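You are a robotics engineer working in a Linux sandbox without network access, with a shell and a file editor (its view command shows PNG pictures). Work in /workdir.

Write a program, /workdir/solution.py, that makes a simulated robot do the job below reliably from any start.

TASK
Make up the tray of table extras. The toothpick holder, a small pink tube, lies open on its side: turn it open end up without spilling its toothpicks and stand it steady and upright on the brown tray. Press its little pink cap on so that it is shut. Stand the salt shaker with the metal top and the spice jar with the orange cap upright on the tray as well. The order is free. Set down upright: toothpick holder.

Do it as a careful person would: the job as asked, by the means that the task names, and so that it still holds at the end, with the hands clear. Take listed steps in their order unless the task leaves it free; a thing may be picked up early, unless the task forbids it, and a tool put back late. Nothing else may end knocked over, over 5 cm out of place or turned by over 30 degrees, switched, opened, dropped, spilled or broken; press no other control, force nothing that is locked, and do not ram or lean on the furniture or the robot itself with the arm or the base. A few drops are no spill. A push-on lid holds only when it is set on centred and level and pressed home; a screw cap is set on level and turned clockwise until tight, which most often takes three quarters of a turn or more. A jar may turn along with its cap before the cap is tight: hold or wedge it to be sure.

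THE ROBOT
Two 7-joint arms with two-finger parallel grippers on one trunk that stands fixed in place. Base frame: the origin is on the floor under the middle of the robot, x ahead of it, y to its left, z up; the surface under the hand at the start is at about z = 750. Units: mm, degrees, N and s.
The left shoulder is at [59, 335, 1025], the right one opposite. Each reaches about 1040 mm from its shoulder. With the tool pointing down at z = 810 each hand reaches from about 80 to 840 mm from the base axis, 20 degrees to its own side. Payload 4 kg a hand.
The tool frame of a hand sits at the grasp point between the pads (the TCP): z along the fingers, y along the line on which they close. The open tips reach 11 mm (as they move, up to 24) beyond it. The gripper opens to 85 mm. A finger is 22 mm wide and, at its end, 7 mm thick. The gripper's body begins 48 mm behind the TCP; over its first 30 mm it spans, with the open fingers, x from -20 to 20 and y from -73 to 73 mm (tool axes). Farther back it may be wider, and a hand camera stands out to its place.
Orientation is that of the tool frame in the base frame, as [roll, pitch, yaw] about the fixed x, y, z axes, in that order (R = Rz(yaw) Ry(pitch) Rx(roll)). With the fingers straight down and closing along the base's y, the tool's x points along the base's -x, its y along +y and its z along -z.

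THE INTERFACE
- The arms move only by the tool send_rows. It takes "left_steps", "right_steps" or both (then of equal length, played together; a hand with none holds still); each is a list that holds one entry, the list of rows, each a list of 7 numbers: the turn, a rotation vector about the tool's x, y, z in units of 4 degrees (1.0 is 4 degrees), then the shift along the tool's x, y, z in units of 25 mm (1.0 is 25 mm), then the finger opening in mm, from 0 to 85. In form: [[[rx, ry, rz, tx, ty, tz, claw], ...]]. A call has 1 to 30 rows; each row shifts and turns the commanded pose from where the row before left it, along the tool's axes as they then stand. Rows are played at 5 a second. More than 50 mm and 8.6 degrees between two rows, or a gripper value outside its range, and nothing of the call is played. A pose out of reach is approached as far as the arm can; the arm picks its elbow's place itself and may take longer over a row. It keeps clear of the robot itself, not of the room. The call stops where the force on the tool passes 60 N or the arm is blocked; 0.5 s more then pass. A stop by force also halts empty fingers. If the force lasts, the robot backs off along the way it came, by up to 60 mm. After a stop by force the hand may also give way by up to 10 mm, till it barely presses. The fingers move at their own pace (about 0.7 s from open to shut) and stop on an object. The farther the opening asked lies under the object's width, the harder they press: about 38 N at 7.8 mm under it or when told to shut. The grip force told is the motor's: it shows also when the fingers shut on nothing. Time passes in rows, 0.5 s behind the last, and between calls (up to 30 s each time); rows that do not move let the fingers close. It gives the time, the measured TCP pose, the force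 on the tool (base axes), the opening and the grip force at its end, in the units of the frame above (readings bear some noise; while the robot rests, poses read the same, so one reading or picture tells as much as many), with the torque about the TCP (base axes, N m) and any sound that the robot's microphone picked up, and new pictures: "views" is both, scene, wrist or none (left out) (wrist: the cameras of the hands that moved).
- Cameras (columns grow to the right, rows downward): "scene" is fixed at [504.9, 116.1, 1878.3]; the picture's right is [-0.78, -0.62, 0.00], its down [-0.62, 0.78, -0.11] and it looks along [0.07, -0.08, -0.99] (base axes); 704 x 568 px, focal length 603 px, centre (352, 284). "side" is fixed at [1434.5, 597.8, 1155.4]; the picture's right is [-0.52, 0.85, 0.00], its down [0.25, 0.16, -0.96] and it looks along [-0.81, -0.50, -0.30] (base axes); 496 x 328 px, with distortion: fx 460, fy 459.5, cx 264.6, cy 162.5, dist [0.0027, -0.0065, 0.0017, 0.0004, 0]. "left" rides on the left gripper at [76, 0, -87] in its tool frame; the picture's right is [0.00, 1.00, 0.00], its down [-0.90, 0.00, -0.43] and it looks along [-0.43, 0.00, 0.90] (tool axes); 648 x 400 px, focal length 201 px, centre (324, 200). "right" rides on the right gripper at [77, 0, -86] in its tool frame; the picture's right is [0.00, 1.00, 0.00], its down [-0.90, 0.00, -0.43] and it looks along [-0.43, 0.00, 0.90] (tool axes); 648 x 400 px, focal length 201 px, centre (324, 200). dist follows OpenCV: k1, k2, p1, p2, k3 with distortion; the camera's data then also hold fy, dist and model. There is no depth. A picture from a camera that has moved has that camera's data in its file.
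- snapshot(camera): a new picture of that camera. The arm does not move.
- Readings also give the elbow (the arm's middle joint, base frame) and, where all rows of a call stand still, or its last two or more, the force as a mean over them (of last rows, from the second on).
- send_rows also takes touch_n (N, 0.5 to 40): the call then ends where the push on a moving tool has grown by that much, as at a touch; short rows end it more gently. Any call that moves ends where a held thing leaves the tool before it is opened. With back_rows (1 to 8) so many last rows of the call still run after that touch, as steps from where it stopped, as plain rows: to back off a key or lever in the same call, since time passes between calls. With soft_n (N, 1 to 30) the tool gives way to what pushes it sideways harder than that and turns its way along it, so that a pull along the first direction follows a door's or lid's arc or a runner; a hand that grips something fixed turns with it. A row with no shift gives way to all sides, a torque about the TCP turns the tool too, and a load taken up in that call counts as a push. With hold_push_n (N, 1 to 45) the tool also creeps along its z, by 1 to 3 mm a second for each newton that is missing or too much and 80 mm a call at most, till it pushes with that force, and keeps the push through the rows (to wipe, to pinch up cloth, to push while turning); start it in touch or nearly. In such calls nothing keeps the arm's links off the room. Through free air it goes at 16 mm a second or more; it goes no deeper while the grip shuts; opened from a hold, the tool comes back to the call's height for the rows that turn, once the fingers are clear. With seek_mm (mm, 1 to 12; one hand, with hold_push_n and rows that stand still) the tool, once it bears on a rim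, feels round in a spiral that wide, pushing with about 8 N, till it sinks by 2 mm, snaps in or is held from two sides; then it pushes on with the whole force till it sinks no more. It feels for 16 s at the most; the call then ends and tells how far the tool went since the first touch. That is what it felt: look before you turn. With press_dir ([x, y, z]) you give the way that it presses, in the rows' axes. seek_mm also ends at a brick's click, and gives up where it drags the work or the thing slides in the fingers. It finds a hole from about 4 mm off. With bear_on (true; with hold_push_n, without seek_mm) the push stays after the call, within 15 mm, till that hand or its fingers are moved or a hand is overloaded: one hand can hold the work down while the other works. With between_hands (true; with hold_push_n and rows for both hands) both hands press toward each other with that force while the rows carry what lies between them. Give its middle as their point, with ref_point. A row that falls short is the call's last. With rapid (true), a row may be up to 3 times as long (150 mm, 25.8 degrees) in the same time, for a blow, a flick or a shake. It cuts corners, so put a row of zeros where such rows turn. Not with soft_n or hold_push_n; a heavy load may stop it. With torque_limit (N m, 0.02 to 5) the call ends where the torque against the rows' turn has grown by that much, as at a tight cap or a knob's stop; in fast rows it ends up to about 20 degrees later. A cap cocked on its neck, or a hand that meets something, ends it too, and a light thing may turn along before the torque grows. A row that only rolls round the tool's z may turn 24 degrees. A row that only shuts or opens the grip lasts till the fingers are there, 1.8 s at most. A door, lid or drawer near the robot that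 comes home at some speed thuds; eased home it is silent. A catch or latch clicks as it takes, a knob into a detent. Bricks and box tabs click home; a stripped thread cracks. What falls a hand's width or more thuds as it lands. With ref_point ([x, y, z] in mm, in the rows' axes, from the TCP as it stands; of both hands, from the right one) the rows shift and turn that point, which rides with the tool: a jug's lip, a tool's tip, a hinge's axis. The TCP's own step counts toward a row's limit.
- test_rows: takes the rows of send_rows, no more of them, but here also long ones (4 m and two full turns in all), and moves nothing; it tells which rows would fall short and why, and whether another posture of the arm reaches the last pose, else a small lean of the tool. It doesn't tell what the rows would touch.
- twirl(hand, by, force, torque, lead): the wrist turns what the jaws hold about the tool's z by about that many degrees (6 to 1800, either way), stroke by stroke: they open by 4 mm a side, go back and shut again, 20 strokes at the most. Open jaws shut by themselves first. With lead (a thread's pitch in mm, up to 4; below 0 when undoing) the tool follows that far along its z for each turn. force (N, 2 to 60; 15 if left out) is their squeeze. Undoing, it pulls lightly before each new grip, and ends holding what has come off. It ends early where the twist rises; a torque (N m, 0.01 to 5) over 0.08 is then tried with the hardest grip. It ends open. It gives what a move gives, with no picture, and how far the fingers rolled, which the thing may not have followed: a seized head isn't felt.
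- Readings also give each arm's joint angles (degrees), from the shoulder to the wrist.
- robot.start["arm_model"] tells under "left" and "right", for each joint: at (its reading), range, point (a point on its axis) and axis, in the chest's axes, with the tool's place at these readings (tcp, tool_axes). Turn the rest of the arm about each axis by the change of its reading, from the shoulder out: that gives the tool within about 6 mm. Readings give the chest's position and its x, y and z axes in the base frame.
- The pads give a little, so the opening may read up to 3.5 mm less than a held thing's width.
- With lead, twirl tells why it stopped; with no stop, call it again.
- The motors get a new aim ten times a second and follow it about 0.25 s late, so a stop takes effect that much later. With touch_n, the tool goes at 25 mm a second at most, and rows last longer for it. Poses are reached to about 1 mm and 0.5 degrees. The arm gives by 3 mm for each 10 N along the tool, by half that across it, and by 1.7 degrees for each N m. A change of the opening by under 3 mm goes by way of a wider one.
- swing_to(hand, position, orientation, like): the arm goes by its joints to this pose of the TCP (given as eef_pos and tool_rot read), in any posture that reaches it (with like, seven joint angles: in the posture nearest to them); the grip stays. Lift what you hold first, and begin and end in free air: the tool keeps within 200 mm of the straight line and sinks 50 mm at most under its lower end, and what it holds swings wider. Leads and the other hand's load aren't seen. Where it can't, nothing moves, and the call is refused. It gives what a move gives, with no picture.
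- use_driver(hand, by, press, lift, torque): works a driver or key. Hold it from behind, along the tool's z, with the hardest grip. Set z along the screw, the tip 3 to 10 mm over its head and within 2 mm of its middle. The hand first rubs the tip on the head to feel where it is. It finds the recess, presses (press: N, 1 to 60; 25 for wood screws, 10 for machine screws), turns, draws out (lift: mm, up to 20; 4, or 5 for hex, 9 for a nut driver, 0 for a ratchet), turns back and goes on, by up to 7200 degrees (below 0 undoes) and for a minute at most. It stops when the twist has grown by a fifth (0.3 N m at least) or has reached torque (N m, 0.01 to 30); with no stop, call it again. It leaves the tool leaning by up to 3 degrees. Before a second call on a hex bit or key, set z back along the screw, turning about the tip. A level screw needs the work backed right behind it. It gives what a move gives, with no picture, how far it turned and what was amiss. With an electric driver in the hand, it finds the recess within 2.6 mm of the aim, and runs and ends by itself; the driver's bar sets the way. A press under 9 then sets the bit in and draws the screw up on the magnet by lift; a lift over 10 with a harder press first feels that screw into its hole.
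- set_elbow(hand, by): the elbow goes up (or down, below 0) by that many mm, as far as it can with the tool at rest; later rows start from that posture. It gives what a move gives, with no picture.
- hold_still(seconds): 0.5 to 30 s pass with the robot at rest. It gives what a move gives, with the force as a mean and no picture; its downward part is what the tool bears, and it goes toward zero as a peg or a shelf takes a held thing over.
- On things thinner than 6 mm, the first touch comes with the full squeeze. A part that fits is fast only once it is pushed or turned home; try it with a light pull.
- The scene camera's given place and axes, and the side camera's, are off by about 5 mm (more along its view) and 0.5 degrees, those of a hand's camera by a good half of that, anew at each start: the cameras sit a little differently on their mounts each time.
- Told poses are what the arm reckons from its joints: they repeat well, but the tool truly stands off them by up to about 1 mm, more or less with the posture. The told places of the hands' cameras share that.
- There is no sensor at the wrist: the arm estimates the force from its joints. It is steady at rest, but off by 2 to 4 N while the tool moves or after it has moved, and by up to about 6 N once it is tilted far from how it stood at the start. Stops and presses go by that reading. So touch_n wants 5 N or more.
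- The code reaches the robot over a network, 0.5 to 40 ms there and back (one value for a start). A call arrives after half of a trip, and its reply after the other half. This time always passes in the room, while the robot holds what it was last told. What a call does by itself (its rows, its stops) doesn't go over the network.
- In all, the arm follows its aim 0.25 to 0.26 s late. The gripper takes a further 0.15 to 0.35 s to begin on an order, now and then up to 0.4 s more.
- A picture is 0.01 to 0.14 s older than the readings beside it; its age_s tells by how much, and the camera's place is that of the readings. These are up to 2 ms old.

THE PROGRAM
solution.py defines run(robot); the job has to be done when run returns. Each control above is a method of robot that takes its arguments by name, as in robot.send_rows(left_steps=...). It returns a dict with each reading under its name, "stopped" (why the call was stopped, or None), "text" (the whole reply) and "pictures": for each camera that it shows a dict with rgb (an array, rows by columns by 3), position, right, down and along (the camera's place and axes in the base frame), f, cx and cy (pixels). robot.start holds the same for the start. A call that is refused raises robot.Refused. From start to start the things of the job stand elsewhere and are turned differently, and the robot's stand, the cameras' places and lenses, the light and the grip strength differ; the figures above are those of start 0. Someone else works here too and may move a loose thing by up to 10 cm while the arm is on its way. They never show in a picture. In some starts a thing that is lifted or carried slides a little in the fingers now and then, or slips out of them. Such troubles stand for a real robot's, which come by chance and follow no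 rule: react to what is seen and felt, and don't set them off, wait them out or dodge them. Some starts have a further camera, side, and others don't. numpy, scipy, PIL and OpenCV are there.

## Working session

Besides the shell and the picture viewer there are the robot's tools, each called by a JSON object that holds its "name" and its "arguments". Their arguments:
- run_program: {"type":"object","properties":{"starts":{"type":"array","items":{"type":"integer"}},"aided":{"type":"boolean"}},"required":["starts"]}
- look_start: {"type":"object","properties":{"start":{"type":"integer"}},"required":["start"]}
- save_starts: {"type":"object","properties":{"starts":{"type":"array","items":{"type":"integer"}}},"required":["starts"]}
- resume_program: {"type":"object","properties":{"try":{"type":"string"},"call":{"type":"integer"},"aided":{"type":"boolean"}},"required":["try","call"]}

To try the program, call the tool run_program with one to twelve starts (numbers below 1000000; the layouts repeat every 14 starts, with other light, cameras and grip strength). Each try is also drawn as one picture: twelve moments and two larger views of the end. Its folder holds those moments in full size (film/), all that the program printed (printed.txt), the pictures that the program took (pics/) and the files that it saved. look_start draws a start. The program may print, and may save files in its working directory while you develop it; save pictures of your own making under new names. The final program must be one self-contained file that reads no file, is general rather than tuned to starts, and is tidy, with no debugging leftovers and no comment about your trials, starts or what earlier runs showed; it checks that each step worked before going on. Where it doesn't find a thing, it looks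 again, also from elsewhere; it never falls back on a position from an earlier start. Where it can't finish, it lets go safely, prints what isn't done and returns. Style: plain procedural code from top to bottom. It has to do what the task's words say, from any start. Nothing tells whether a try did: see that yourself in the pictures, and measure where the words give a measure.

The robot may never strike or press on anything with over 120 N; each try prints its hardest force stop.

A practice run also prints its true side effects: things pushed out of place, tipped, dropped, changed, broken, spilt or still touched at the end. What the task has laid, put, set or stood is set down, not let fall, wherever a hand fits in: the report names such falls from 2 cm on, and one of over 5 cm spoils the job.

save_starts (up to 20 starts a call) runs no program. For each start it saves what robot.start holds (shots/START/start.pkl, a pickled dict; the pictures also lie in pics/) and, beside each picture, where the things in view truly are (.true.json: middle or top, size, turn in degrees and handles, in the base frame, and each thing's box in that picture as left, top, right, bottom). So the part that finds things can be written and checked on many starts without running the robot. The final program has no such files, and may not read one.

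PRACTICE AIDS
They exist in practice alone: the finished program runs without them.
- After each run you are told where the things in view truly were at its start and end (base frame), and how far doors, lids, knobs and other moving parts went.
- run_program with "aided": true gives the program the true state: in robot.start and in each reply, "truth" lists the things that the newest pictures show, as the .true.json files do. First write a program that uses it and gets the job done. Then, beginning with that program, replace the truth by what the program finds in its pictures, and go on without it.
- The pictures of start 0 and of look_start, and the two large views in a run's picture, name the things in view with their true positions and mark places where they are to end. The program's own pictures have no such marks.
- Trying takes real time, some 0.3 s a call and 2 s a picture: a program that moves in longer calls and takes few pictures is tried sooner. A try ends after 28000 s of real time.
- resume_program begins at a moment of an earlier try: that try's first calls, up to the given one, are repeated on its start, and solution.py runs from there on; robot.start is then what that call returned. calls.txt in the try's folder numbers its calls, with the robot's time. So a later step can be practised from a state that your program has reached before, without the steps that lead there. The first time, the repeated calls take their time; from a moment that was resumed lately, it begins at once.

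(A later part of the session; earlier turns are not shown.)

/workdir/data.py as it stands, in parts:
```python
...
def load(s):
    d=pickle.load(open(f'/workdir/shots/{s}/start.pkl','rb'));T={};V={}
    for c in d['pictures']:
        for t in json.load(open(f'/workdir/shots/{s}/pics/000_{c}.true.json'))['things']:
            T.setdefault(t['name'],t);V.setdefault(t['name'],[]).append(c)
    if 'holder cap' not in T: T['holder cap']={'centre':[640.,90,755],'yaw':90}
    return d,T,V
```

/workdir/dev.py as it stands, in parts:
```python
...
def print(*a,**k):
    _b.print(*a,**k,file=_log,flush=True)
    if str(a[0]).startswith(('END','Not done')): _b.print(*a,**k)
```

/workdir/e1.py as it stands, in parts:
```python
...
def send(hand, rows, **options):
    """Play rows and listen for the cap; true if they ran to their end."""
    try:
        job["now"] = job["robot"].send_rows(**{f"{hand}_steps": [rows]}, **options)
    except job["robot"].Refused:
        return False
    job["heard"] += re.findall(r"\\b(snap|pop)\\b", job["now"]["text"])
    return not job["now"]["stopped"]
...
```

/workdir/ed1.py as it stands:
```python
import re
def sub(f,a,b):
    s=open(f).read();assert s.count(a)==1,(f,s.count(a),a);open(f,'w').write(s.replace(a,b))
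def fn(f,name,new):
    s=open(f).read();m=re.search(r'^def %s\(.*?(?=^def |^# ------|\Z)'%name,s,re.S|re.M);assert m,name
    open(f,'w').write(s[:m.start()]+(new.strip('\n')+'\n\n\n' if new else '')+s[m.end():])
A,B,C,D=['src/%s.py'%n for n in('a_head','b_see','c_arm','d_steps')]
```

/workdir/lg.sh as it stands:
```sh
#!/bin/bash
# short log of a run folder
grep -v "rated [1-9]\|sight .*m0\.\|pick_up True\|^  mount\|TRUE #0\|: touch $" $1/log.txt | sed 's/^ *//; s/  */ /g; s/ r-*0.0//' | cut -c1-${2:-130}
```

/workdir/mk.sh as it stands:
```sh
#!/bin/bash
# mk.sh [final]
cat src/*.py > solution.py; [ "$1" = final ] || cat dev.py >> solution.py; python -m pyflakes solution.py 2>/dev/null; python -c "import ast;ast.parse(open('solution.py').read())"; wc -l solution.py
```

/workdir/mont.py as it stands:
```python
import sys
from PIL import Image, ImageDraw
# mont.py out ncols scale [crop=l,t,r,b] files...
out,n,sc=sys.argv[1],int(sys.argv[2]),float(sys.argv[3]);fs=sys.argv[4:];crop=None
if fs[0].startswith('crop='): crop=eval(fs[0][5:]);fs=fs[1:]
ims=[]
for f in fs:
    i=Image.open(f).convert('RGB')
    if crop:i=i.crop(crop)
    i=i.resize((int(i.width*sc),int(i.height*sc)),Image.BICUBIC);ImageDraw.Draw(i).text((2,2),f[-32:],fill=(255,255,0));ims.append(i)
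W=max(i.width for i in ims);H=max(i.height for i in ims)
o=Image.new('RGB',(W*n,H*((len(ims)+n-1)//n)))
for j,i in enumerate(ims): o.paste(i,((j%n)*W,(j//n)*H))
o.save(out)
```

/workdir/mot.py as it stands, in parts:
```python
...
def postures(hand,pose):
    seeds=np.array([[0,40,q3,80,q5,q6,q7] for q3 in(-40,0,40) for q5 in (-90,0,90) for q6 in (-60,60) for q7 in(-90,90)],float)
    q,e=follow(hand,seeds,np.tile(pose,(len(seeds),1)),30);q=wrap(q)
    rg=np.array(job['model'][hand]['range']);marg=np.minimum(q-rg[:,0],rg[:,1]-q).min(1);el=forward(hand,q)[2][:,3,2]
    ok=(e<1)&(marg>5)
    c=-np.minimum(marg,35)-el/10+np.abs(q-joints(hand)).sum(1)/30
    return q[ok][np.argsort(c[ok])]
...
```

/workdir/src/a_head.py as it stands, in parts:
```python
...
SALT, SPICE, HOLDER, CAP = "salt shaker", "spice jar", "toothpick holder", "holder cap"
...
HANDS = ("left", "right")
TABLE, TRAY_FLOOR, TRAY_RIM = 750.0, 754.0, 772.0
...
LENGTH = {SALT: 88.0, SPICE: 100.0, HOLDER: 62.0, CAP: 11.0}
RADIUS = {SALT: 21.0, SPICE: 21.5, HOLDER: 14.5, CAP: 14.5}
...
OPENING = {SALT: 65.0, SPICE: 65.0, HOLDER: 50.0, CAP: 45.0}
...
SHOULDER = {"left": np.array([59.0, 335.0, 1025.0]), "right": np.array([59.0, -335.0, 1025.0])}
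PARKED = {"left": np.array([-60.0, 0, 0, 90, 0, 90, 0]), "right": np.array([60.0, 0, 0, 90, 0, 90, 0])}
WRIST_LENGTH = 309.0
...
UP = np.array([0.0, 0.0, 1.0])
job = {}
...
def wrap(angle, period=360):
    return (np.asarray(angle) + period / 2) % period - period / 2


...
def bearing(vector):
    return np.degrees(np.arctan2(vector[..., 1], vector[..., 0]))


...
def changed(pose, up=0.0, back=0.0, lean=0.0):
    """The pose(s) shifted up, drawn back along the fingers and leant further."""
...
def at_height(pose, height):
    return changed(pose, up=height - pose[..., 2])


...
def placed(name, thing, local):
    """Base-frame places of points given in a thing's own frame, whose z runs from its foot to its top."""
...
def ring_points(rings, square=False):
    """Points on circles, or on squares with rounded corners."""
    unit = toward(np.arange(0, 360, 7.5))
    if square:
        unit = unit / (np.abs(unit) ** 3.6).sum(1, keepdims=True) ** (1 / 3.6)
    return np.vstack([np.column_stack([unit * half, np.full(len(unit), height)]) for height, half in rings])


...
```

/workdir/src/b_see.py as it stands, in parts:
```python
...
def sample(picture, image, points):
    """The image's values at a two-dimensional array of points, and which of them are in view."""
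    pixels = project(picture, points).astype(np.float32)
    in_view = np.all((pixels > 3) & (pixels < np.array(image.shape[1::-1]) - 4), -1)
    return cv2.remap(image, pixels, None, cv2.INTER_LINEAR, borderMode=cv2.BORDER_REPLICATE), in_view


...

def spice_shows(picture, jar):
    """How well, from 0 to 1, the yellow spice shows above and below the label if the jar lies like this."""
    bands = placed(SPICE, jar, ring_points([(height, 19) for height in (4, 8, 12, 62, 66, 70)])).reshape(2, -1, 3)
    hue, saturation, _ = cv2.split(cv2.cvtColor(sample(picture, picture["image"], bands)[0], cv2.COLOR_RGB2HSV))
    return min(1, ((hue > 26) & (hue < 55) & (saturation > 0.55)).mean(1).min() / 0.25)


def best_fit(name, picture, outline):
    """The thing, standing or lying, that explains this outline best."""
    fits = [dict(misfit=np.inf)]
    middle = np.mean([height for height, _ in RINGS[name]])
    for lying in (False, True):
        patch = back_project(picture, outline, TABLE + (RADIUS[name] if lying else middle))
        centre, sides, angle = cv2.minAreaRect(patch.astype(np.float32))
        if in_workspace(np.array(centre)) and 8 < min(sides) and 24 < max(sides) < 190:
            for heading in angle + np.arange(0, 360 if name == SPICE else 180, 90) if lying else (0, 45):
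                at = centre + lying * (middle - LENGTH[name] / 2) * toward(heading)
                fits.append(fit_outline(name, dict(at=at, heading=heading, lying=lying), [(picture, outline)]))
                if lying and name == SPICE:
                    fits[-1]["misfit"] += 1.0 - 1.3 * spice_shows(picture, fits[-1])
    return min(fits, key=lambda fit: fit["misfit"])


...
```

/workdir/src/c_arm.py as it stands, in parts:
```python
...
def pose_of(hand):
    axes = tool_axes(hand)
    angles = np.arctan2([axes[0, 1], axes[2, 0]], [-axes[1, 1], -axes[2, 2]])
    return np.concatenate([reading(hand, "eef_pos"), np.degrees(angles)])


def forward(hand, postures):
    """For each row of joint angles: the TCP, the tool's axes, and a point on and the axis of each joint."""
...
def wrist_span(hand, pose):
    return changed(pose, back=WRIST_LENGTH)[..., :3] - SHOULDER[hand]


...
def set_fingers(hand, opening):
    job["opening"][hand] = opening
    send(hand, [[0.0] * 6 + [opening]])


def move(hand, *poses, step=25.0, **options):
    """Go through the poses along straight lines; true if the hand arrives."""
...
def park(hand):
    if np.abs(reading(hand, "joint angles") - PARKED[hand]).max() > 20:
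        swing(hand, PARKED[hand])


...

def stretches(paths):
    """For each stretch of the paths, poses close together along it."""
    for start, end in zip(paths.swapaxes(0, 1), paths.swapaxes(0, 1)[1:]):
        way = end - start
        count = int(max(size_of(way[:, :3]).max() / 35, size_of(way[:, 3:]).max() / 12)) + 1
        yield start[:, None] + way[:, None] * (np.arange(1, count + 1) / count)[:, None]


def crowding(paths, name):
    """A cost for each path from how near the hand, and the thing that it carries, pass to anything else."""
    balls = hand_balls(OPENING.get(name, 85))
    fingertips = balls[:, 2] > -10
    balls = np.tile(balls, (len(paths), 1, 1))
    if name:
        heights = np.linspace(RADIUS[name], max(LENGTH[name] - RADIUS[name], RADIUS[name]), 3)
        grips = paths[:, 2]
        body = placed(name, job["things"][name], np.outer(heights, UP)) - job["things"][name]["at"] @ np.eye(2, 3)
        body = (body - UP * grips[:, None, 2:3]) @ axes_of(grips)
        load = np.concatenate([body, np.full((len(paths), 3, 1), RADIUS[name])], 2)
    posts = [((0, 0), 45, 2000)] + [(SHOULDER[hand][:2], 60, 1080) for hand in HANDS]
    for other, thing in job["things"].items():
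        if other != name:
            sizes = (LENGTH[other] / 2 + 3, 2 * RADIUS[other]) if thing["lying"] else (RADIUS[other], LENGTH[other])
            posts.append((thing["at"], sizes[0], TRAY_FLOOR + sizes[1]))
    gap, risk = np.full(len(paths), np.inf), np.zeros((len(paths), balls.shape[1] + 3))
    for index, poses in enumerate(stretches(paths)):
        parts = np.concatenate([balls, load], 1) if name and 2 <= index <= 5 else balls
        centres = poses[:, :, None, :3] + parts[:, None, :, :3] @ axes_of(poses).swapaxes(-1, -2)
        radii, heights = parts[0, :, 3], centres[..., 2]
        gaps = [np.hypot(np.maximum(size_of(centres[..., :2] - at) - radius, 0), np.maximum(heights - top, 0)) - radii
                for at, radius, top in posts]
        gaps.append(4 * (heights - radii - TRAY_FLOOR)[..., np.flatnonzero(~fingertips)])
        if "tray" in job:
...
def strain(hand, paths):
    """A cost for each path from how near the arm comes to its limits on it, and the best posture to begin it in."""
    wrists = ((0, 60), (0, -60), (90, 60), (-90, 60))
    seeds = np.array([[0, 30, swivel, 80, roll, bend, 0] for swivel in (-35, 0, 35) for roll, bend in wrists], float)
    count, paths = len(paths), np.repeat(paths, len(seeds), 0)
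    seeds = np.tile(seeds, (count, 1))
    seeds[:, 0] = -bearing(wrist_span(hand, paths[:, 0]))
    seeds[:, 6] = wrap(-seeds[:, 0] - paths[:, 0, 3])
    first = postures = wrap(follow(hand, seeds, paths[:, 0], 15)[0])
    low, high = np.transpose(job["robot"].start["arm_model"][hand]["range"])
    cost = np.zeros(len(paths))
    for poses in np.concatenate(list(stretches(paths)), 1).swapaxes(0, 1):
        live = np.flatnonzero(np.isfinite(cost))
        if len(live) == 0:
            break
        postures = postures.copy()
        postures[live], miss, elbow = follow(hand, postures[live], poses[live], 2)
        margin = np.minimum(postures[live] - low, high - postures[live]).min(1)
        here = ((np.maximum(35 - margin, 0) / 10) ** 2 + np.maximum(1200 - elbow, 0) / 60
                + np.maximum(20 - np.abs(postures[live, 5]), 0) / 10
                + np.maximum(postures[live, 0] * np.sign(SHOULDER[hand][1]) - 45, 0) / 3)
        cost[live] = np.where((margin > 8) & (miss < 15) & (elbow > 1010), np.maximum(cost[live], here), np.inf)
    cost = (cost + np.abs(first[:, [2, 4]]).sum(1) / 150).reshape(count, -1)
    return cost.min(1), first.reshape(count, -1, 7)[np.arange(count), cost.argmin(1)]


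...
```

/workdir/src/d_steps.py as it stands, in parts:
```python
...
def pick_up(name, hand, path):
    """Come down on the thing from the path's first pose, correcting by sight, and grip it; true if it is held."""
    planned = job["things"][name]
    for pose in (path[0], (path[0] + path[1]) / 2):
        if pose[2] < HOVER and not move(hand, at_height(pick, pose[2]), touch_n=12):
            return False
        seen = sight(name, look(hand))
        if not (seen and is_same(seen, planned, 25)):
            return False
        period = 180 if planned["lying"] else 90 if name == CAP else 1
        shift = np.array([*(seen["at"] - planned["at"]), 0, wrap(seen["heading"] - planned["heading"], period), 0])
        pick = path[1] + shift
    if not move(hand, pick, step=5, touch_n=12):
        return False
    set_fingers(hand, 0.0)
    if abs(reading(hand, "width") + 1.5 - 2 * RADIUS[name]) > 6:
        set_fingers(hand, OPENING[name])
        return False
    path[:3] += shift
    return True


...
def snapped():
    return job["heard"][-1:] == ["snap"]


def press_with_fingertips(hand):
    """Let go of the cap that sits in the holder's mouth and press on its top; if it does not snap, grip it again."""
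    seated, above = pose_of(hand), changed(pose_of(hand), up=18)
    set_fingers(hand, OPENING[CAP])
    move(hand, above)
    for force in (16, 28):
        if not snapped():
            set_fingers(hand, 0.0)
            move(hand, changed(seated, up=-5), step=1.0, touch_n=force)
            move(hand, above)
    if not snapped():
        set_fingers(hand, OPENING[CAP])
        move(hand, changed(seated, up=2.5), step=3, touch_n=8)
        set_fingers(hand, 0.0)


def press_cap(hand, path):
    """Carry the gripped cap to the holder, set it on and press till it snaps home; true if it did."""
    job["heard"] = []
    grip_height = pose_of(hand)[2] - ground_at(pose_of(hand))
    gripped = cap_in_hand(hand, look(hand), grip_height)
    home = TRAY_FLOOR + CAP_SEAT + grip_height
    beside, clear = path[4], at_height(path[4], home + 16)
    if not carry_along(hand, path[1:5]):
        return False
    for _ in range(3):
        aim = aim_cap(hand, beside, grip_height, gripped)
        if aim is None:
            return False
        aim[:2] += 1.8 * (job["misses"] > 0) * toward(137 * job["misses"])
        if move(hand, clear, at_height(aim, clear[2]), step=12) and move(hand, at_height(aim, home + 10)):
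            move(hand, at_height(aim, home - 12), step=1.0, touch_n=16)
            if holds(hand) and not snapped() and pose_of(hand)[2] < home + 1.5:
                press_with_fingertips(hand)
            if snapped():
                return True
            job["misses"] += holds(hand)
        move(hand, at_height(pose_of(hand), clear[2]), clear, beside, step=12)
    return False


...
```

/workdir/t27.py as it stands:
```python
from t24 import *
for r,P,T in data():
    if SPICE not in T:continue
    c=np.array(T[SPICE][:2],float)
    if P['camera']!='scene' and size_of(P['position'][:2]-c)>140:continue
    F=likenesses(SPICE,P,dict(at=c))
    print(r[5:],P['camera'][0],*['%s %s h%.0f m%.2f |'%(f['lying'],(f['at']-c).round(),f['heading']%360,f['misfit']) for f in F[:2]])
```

```bash
cd /workdir && cat > e7.py <<'EOF'
from ed1 import *
fn(B,'spice_shows','''
def jar_shows(picture, jar):
    """How well, from 0 to 1, the yellow spice and the white label show where they should if the jar lies like this."""
    bands = placed(SPICE, jar, ring_points([(height, 19) for height in (8, 14, 20, 56, 62, 68)])).reshape(2, -1, 3)
    hue, saturation, value = cv2.split(cv2.cvtColor(sample(picture, picture["image"], bands)[0], cv2.COLOR_RGB2HSV))
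    yellow, white = (hue > 26) & (hue < 55) & (saturation > 0.55), (saturation < 0.3) & (value > 0.42)
    return min(1, (yellow | white)[0].mean() / 0.5, yellow[1].mean() / 0.5)
''')
sub(B,'1.0 - 1.3 * spice_shows(','1.0 - 1.35 * jar_shows(')
sub(D,'''        set_fingers(hand, OPENING[name])
        return False
    path[:3]''','''        set_fingers(hand, OPENING[name])
        job["mistakes"][name].append(job["things"].pop(name))
        return False
    path[:3]''')
EOF
python e7.py; python t27.py | cut -c1-60; python t22.py; python t7.py 2>&1 | grep -i "spice" | cut -c1-150; ./mk.sh; tail -1 runs/025_start31/calls.txt runs/025_start33/calls.txt runs/025_start36/calls.txt
```

```text
31 s True [ 1. -4.] h70 m0.76 | False [-42. -60.] h46 m1.25 
31 l True [ 0. -2.] h70 m0.24 |
31 l True [-1. -2.] h70 m0.39 | True [-0. -4.] h66 m1.93 |
31 l True [-3. -2.] h73 m0.18 |
31 l True [-2. -5.] h71 m0.07 |
33 s True [-6. -2.] h72 m0.50 | False [-32. -53.] h354 m1.35
33 l True [ 0. -5.] h72 m0.21 | True [ 3. -8.] h62 m1.66 |
34 s True [ 1. -2.] h82 m0.96 | True [ 1. -2.] h82 m0.97 |
34 l True [ 1. -1.] h82 m0.07 |
34 l True [ 0. -5.] h81 m0.62 |
36 s True [-1. 10.] h273 m0.18 | False [-1. 38.] h1 m1.53 |
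36 l
36 l True [-7.  7.] h268 m1.00 | True [-11.   9.] h262 m1.35
36 l True [-3.  5.] h275 m0.56 |
127 [0.16 0.38 0.77 0.98]
020_start8/pics/098_scene.png 1.23 False 2
020_start8/pics/173_scene.png 1.15 False 2
023_start20/pics/124_left.png 1.40 False 2
21 ('spice jar', 'left', 'lying?')
('spice jar', True) 60 [ 2.33  7.21 13.77 17.37] [0.25 0.57 0.83 0.95]
('spice jar', False) 9 [ 1.68  4.78 13.7  17.98] [0.52 1.23 1.54 1.92]
1286 solution.pytail: option used in invalid context -- 1
```

{"name": "resume_program", "arguments": {"try": "023_start7", "call": 25, "aided": true}}

```text
start 7: the program ran to its end; ended at 483 s after 237 calls; force stops 0; side effects: none; picture: runs/026_start7/film.png
truly, at the start (base frame, mm): toothpick holder middle [821.0, 111.0, 764.0], turned 135.0 degrees; canteen tray middle [704.0, -191.0, 761.0], turned 6.0 degrees; salt shaker middle [214.0, 102.0, 794.0], turned -143.0 degrees; spice jar middle [327.0, -37.0, 800.0], turned 64.0 degrees; jug lid middle [617.0, 353.0, 970.0], turned -152.0 degrees; water jug middle [640.0, 364.0, 859.0], turned -152.0 degrees; chicken scrap middle [449.0, 209.0, 767.0], turned 110.0 degrees; lid middle [327.0, -37.0, 844.0], turned 64.0 degrees; chicken bone middle [455.0, 189.0, 766.0], turned 38.0 degrees; chicken scrap middle [470.0, 182.0, 765.0], turned 63.0 degrees; chicken scrap middle [428.0, 195.0, 765.0], turned 75.0 degrees; bread plate middle [425.0, 205.0, 764.0], turned 100.0 degrees; serving spoon middle [383.0, 207.0, 780.0], turned 56.0 degrees; flatbread piece middle [435.0, 192.0, 758.0]; jug lid middle [549.0, 520.0, 997.0], turned -178.0 degrees; potato piece middle [373.0, 397.0, 777.0], turned 52.0 degrees
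truly, at the end (base frame, mm): toothpick holder middle [667.0, -131.0, 785.0], turned 108.0 degrees; canteen tray middle [706.0, -193.0, 761.0], turned 6.0 degrees; salt shaker middle [563.0, -200.0, 798.0], turned 127.0 degrees; spice jar middle [848.0, -222.0, 804.0], turned -30.0 degrees; jug lid middle [549.0, 520.0, 997.0], turned -178.0 degrees; underplate middle [348.0, 391.0, 764.0], turned 110.0 degrees
END #236 t483 cpu 58 True misses 0
```

{"name": "resume_program", "arguments": {"try": "025_start36", "call": 153, "aided": true}}

```text
start 36: the program ran to its end; ended at 594 s after 118 calls; force stops 0; side effects: salt tipped; spice tipped; picture: runs/027_start36/film.png
truly, at the start (base frame, mm): toothpick holder middle [429.0, -161.0, 764.0], turned -45.0 degrees; canteen tray middle [548.0, 138.0, 761.0], turned -99.0 degrees; salt shaker middle [860.0, -83.0, 794.0], turned -143.0 degrees; spice jar middle [972.0, -82.0, 800.0], turned 146.0 degrees; jug lid middle [632.0, -402.0, 970.0], turned 28.0 degrees; holder cap middle [610.0, -140.0, 755.0], turned -90.0 degrees; curry plate middle [446.0, -317.0, 764.0], turned -50.0 degrees; water jug middle [610.0, -414.0, 859.0], turned 28.0 degrees; chicken scrap middle [780.0, -232.0, 765.0], turned -117.0 degrees; chicken bone middle [795.0, -239.0, 766.0], turned -142.0 degrees; chicken scrap middle [801.0, -259.0, 767.0], turned -70.0 degrees; flatbread piece middle [815.0, -242.0, 758.0]; tumbler middle [680.0, 495.0, 796.0], turned -90.0 degrees; chicken scrap middle [822.0, -245.0, 765.0], turned -105.0 degrees; yoghurt plate middle [446.0, -505.0, 764.0], turned -15.0 degrees; bread plate middle [825.0, -255.0, 764.0], turned -80.0 degrees
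truly, at the end (base frame, mm): toothpick holder middle [507.0, 8.0, 785.0], turned -66.0 degrees; canteen tray middle [548.0, 138.0, 761.0], turned -99.0 degrees; salt shaker middle [498.0, 296.0, 772.0], turned 166.0 degrees; spice jar middle [591.0, 276.0, 776.0], turned -176.0 degrees; holder cap middle [507.0, 8.0, 819.0], turned -65.0 degrees
Not done: the salt shaker is not upright on the tray.
Not done: the spice jar is not upright on the tray.
END #117 t594 cpu 136 True misses 0
```

```bash
cd /workdir && ./lg.sh runs/026_start7 120 | head -24; echo ------; grep -v "^ *TRUE #0\|mount" runs/027_start36/log.txt | sed 's/^ *//' | cut -c1-100 | head -22
```

```text
tray [ 700. -195.] h6 m0.93
#1 t53 ADVANCE spice [325.7 -36.9] h-4 m0.55
TRUE #4 t72 cap 640 90 755 0 y 90.0
INHAND #9 spice [-9.5 0.2 10.6] tilt 0 w 42.4 at [327. -36. 800.]
#36 t112 ADVANCE salt [517.5 -7.5] LYING h240 m0.21
TRUE #44 t136 tray 706 -193 761 0 y 6.0
INHAND #44 salt [ 1.7 -0.3 13.7] tilt 93 w 39.2 at [519. -8. 769.]
TRUE #44 t136 spice 848 -222 804 0 y -30.0
INHAND #45 salt [ 2. -0.5 13.6] tilt 88 w 38.8 at [521. -8. 802.]
#59 t160 ADVANCE salt [ 562.5 -225. ] LYING h270 m0.23
INHAND #67 salt [-3.3 -0.5 9.9] tilt 93 w 38.8 at [ 566. -217. 773.]
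TRUE #74 t189 salt 566 -192 773 93 y -174.0
TRUE #76 t193 salt 564 -192 773 93 y -177.0
#82 t204 ADVANCE salt [ 562.5 -200. ] LYING h270 m0.23
INHAND #90 salt [-2.8 -1. 8.6] tilt 93 w 38.8 at [ 567. -192. 773.]
TRUE #102 t240 salt 563 -200 798 0 y 127.0
#104 t242 sight salt None
#108 t251 ADVANCE holder [821.2 110.1] LYING h45 m0.36
mouth_shade h45 1.23
rated 0 ok 0.0s 
INHAND #119 holder [ 0.8 0.8 18.6] tilt 90 w 28.8 at [822. 111. 765.]
INHAND #128 holder [-1.7 0.7 18.8] tilt 88 w 28.8 at [698. -80. 798.]
#138 t307 ADVANCE holder [ 666. -129.4] LYING h289 m0.38
INHAND #146 holder [-2.1 -0.5 15.1] tilt 90 w 28.8 at [ 666. -130. 770.]
------
tray [545. 140.] h82 m0.89 r0.0
#1 t286 ADVANCE salt [497.5 300. ] LYING h255 m0.25 r0.0
rated 0 ok 0.0s 
rated 167 ok 1.5s cost 10.6 r q[19, 49, -28, 46, -28, 100, 100] pick [488, 156, 781, 143, 50] put [4
rated 0 ok 1.6s 
NEARER
rated 0 ok 1.6s 
advance FAILED
#2 t286 ADVANCE salt [497.5 300. ] LYING h255 m0.26 r0.0
rated 0 ok 0.0s 
rated 168 ok 1.4s cost 9.4 r q[20, 49, -29, 46, -27, 99, 99] pick [471, 168, 781, 144, 50] put [458,
rated 0 ok 1.6s 
NEARER
rated 0 ok 1.5s 
advance FAILED
#3 t286 ADVANCE salt [497.5 300. ] LYING h255 m0.24 r0.0
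rated 0 ok 0.0s 
rated 164 ok 1.5s cost 9.2 r q[27, 47, -10, 46, -41, 100, 102] pick [476, 179, 781, 140, 50] put [46
rated 0 ok 1.6s 
NEARER
rated 0 ok 1.6s 
advance FAILED
```

```bash
cd /workdir && cat > e8.py <<'EOF'
from ed1 import *
sub(C,'''        heights = np.linspace(RADIUS[name], max(LENGTH[name] - RADIUS[name], RADIUS[name]), 3)
        grips = paths[:, 2]
        body = placed(name, job["things"][name], np.outer(heights, UP)) - job["things"][name]["at"] @ np.eye(2, 3)
''','''        grips = paths[:, 2]
        body = thing_balls(name) - job["things"][name]["at"] @ np.eye(2, 3)
''')
sub(C,'''        if other != name:
            sizes = (LENGTH[other] / 2 + 3, 2 * RADIUS[other]) if thing["lying"] else (RADIUS[other], LENGTH[other])
            posts.append((thing["at"], sizes[0], TRAY_FLOOR + sizes[1]))
''','''        if other != name and thing["lying"]:
            posts += [(ball[:2], RADIUS[other] + 4, ball[2] + RADIUS[other]) for ball in thing_balls(other)]
        elif other != name:
            posts.append((thing["at"], RADIUS[other], TRAY_FLOOR + LENGTH[other]))
''')
sub(C,'''def stretches(''','''def thing_balls(name):
    """The centres of three balls, as thick as the thing, that fill it."""
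    heights = np.linspace(RADIUS[name], max(LENGTH[name] - RADIUS[name], RADIUS[name]), 3)
    return placed(name, job["things"][name], np.outer(heights, UP))


def stretches(''')
EOF
python e8.py; ./mk.sh; ./lg.sh runs/023_start12 110 | grep -v "INHAND\|cap in hand\|mouth" | uniq -f1 -c | sed 's/^ *//' | head -40; for s in 20 23 24; do echo == $s; grep -B1 -A3 "FINGERTIPS\|None\|pick_up False" runs/023_start$s/log.txt | sed 's/^ *//; s/  */ /g; s/send_rows//; s/stopped in row//' | cut -c1-125 | grep -v "^--\|rated"; done
```

```text
1292 solution.py
1 tray [ 690. -165.] h92 m0.91
1 #9 t23 ADVANCE salt [578.5 167.5] h0 m0.13
1 TRUE #10 t32 cap 640 90 755 0 y 90.0
1 #42 t74 ADVANCE spice None
1 #42 t74 SEARCH spice jar
6 #49 swing_to REFUSED it found no way there; nothing moved
1 #54 t91 SWING FAILED
6 #55 swing_to REFUSED it found no way there; nothing moved
1 #60 t91 SWING FAILED
5 #61 swing_to REFUSED it found no way there; nothing moved
1 #66 t93 SWING FAILED
1 #67 swing_to REFUSED it found no way there; nothing moved
1 #74 t111 sight spice None
1 #74 t111 pick_up False [ 126.3 -160.9 894.7 158.7 47.2] w 65.7
1 #79 t123 ADVANCE spice None
1 #79 t123 SEARCH spice jar
4 #87 swing_to REFUSED it found no way there; nothing moved
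1 #91 t144 SWING FAILED
3 #93 swing_to REFUSED it found no way there; nothing moved
1 #95 t147 SWING FAILED
3 #97 swing_to REFUSED it found no way there; nothing moved
1 #99 t149 SWING FAILED
1 #103 swing_to REFUSED it found no way there; nothing moved
1 #106 t166 sight spice None
1 #106 t166 pick_up False [ 142.8 -203.3 895. -103.1 44.9] w 65.7
1 #111 t179 ADVANCE spice None
1 #111 t179 SEARCH spice jar
1 #154 t250 ADVANCE holder [822.8 110.2] LYING h46 m0.41
1 rated 0 ok 0.0s 
1 #187 t312 ADVANCE holder [631. -86.9] LYING h121 m0.46
1 #212 t354 ADVANCE cap [640.8 88.6] h-2 m0.25
1 rated 0 ok 0.0s 
1 NEARER
1 #233 t397 ADVANCE cap [594.4 -26.2] h13 m0.30
1 #249 t422 aim [633.1 -87.3 811.1 302.9 0. ] holder [633. -87.] h213 m0.34
1 #252 t431 send_rows r [634.2 -86.6 841. ] F [0.9, -0.5, 0.7] w 28.9 stopped in row 23 (right hand): touch ['he
1 TRUE #252 t431 holder 634 -87 785 1 y -57.0
1 #258 t442 INSPECT
1 END #277 t484 cpu 55 True misses 0
== 20
INHAND #183 cap [-0.2 -0.1 19.9] tilt 4 w 29.2 at [469. 151. 819.]
FINGERTIPS from [469. 151.2 838.9 76.8 -0. ]
#184 t346  l [467.5 151.7 838.8] F [-0.3, 0.2, 1.0] w 44.9 None ['heard: snap']
TRUE #184 t346 holder 466 152 785 0 y -115.0
TRUE #184 t346 cap 467 152 819 2 y -105.0
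#192 t360 INSPECT
== 23
#72 t135 sight spice [401.7 27.9] h47 m0.41 r-0.0
#72 t135 pick_up False [ 404.4 31.8 895.4 -145.7 20.8] w 65.4
#76 t144 ADVANCE holder [ 378.4 -112. ] LYING h45 m0.33 r-0.0
#81 t158 sight holder [ 380.7 -108.5] LYING h45 m0.35 r0.0
#167 t318 MOVE SHORT [550. 74.4 841.9 38. 1.1] want [546.8 72.3 829.2 37.9 0. ] q [36.9 54.2 -6. 58.7 5.3 66.3 -4.4]
FINGERTIPS from [550. 74.4 841.9 38. 1.1]
TRUE #168 t320 holder 546 72 785 0 y -52.0
TRUE #168 t320 cap 546 72 821 4 y -52.0
#170 t322 MOVE SHORT [548.3 73.1 845.8 37.5 0. ] want [550. 74.4 859.9 38. 1.1] q [37. 54.5 -5.9 57.2 5.1 68.6 -4.7]
cap in hand -5.5
#188 t348 aim None holder [546.5 72.1] h38 m0.36 r-0.0
#190 t354  r [503.4 31.8 783.3] F [0.6, 1.0, 1.3] w 28.9  23 (right hand): touch 
#195 t362 ADVANCE cap [500.4 29.6] h45 m0.33 r0.0
== 24
#83 t148 sight spice [630.5 229.8] h2 m0.56 r-0.0
#83 t148 pick_up False [ 620.2 256.2 895.6 -157.4 7.9] w 64.8
#88 t161 ADVANCE holder [ 477.8 -162.6] LYING h44 m0.46 r-0.0
#93 t174 sight holder [ 480. -161.] LYING h44 m0.41 r-0.0
```

```bash
cd /workdir && grep -n "#16[0-9] \|#17[0-2] \|ADVANCE cap" -A1 runs/023_start23/log.txt | sed 's/  */ /g' | cut -c1-230 | grep -v "^--" | head -24; sed -n 164,172p runs/023_start23/calls.txt; rm -f v/m.png; ls runs/023_start12/pics/*scene.png | head -3; python mont.py v/m.png 2 0.7 $(ls runs/023_start12/pics/*scene.png | head -2)
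```

```text
53:#146 t282 ADVANCE cap [561.5 -90.3] h1 m0.26 r-0.0
54- rated 333 ok 2.3s cost 18.7 r q[27, 35, 4, 47, -2, 98, -23] pick [561, -90, 777, 1, 0] put [504, 32, 865, 42, 0] lift 34
62: #163 t307 aim [546.8 72.3 811.1 37.9 0. ] holder [546.5 72.1] h38 m0.36 r-0.0
63: TRUE #166 t316 holder 548 73 785 4 y -52.0
64: INHAND #166 cap [ 1.7 -0.1 21.8] tilt 2 w 28.9 at [552. 76. 820.]
65: #167 t318 MOVE SHORT [550. 74.4 841.9 38. 1.1] want [546.8 72.3 829.2 37.9 0. ] q [36.9 54.2 -6. 58.7 5.3 66.3 -4.4]
66- FINGERTIPS from [550. 74.4 841.9 38. 1.1]
67: TRUE #168 t320 holder 546 72 785 0 y -52.0
68: TRUE #168 t320 cap 546 72 821 4 y -52.0
69: #170 t322 MOVE SHORT [548.3 73.1 845.8 37.5 0. ] want [550. 74.4 859.9 38. 1.1] q [37. 54.5 -5.9 57.2 5.1 68.6 -4.7]
70: INHAND #171 cap [-1.7 0.1 24.8] tilt 4 w 28.9 at [547. 72. 821.]
71: TRUE #172 t326 holder 548 73 785 2 y -53.0
72: INHAND #172 cap [-1.9 -0.5 24.7] tilt 5 w 28.9 at [549. 75. 820.]
73- #173 t327 MOVE SHORT [550.6 75.5 844.7 38. 1.4] want [550. 74.4 836.9 38. 1.1] q [36.9 53.9 -6. 58.7 5.3 66.3 -4.4]
89:#195 t362 ADVANCE cap [500.4 29.6] h45 m0.33 r0.0
90- rated 149 ok 1.2s cost 10.6 l q[34, 32, 0, 54, 0, 95, -79] pick [500, 30, 781, 45, 0] put [501, 36, 865, 38, 0] lift 30
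164 310.1 s send_rows
165 310.9 s send_rows
166 316.0 s send_rows
167 317.6 s hold_still
168 319.5 s send_rows
169 320.3 s send_rows
170 321.8 s hold_still
171 323.1 s send_rows
172 325.6 s send_rows
runs/023_start12/pics/000_scene.png
runs/023_start12/pics/012_scene.png
runs/023_start12/pics/053_scene.png
```

View /workdir/v/m.png

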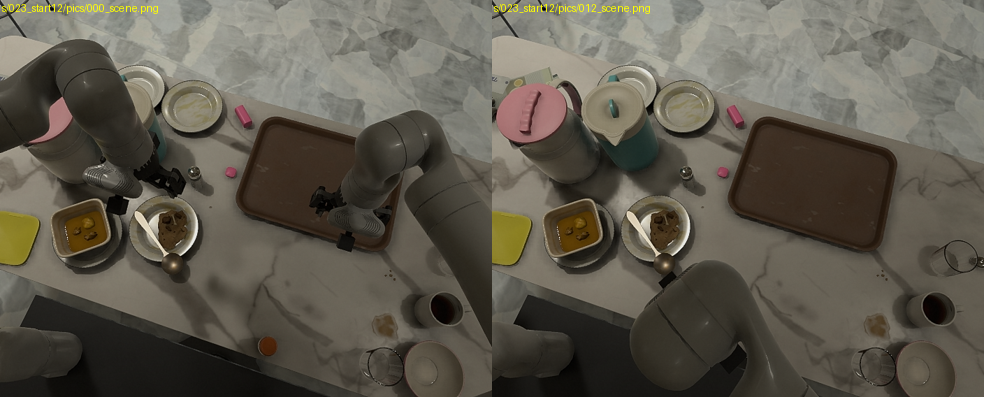

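```bash
cd /workdir && cat > t29.py <<'EOF'
import pickle,types,sys
exec(open('src/a_head.py').read()+open('src/b_see.py').read()+open('src/c_arm.py').read())
np.set_printoptions(precision=2,suppress=True,linewidth=170)
for s in (0,12,19):
    d=pickle.load(open(f'shots/{s}/start.pkl','rb'));job['robot']=types.SimpleNamespace(start=d)
    for h in HANDS:
        m=d['arm_model'][h]
        if s==0:print(h,np.array(m['range']).tolist());print(forward(h,np.zeros((1,7)))[3][0].round(1).tolist())
        t,R,p,a=forward(h,PARKED[h][None]);print(s,h,'parked tcp',t[0],'elbow',p[0,3])
EOF
python t29.py
```

```text
left [[-175.0, 175.0], [-126.0, 126.0], [-175.0, 175.0], [2.0, 145.0], [-175.0, 175.0], [-117.0, 117.0], [-175.0, 175.0]]
[[0.0, 0.0, -1.0], [0.0, 1.0, 0.0], [-0.0, -0.0, 1.0], [0.0, 1.0, 0.0], [-0.0, -0.0, 1.0], [0.0, 1.0, 0.0], [-0.0, -0.0, 1.0]]
0 left parked tcp [ 218.49  601.39 1136.02] elbow [  55.42  332.56 1445.5 ]
right [[-175.0, 175.0], [-126.0, 126.0], [-175.0, 175.0], [2.0, 145.0], [-175.0, 175.0], [-117.0, 117.0], [-175.0, 175.0]]
[[0.0, 0.0, 1.0], [0.0, 1.0, 0.0], [-0.0, -0.0, -1.0], [0.0, 1.0, -0.0], [-0.0, -0.0, -1.0], [0.0, 1.0, -0.0], [-0.0, -0.0, -1.0]]
0 right parked tcp [ 216.04  -57.15 1135.95] elbow [  64.52 -332.79 1445.54]
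12 left parked tcp [ 218.12  601.74 1136.18] elbow [  55.2   332.78 1445.6 ]
12 right parked tcp [ 216.09  -56.88 1136.13] elbow [  64.76 -332.45 1445.65]
19 left parked tcp [ 218.65  601.46 1135.99] elbow [  55.58  332.68 1445.43]
19 right parked tcp [ 216.21  -57.06 1136.03] elbow [  64.77 -332.73 1445.41]
```

```bash
cd /workdir && cat > e9.py <<'EOF'
from ed1 import *
sub(A,'PARKED = {"left": np.array([-60.0, 0, 0, 90, 0, 90, 0]), "right": np.array([60.0, 0, 0, 90, 0, 90, 0])}','PARKED = np.array([-60.0, 0, 0, 90, 0, 90, 0])')
s=open(C).read().replace('PARKED[hand]','PARKED');open(C,'w').write(s)
sub(C,'''    seeds[:, 0] = -bearing(wrist_span(hand, paths[:, 0]))
    seeds[:, 6] = wrap(-seeds[:, 0] - paths[:, 0, 3])
''','''    mirror = -np.sign(SHOULDER[hand][1])
    seeds[:, 0] = mirror * bearing(wrist_span(hand, paths[:, 0]))
    seeds[:, 6] = wrap(mirror * paths[:, 0, 3] - seeds[:, 0])
''')
sub(C,'np.maximum(postures[live, 0] * np.sign(SHOULDER[hand][1]) - 45, 0) / 3','np.maximum(postures[live, 0] - 45, 0) / 3')
sub(D,'move(hand, at_height(aim, home - 12), step=1.0, touch_n=16)','move(hand, at_height(aim, home - 19), step=1.0, touch_n=16)')
fn(D,'press_with_fingertips','''
def press_with_fingertips(hand):
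    """Let go of the cap that sits in the holder's mouth and press on its top; if it does not snap, grip it again."""
    seated, above = pose_of(hand), changed(pose_of(hand), up=16)
    set_fingers(hand, OPENING[CAP])
    for force in (14, 24):
        if move(hand, above) and not snapped():
            set_fingers(hand, 0.0)
            move(hand, changed(seated, up=-13), step=1.0, touch_n=force)
    if move(hand, above) and not snapped():
        set_fingers(hand, OPENING[CAP])
        move(hand, changed(seated, up=2), step=3, touch_n=8)
        set_fingers(hand, 0.0)
''')
EOF
python e9.py; ./mk.sh
```

```text
1291 solution.py
```

{"name": "resume_program", "arguments": {"try": "025_start36", "call": 153, "aided": true}}

```text
start 36: the program ran to its end; ended at 657 s after 197 calls; force stops 0; side effects: none; picture: runs/028_start36/film.png
truly, at the start (base frame, mm): toothpick holder middle [429.0, -161.0, 764.0], turned -45.0 degrees; canteen tray middle [548.0, 138.0, 761.0], turned -99.0 degrees; salt shaker middle [860.0, -83.0, 794.0], turned -143.0 degrees; spice jar middle [972.0, -82.0, 800.0], turned 146.0 degrees; jug lid middle [632.0, -402.0, 970.0], turned 28.0 degrees; holder cap middle [610.0, -140.0, 755.0], turned -90.0 degrees; curry plate middle [446.0, -317.0, 764.0], turned -50.0 degrees; water jug middle [610.0, -414.0, 859.0], turned 28.0 degrees; chicken scrap middle [780.0, -232.0, 765.0], turned -117.0 degrees; chicken bone middle [795.0, -239.0, 766.0], turned -142.0 degrees; chicken scrap middle [801.0, -259.0, 767.0], turned -70.0 degrees; flatbread piece middle [815.0, -242.0, 758.0]; tumbler middle [680.0, 495.0, 796.0], turned -90.0 degrees; chicken scrap middle [822.0, -245.0, 765.0], turned -105.0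 degrees; yoghurt plate middle [446.0, -505.0, 764.0], turned -15.0 degrees; bread plate middle [825.0, -255.0, 764.0], turned -80.0 degrees
truly, at the end (base frame, mm): toothpick holder middle [478.0, 6.0, 785.0], turned -116.0 degrees; canteen tray middle [548.0, 138.0, 761.0], turned -99.0 degrees; salt shaker middle [461.0, 170.0, 798.0], turned -101.0 degrees; spice jar middle [590.0, 285.0, 804.0], turned -161.0 degrees; yoghurt plate middle [446.0, -505.0, 764.0], turned -15.0 degrees
END #196 t657 cpu 41 True misses 0
```

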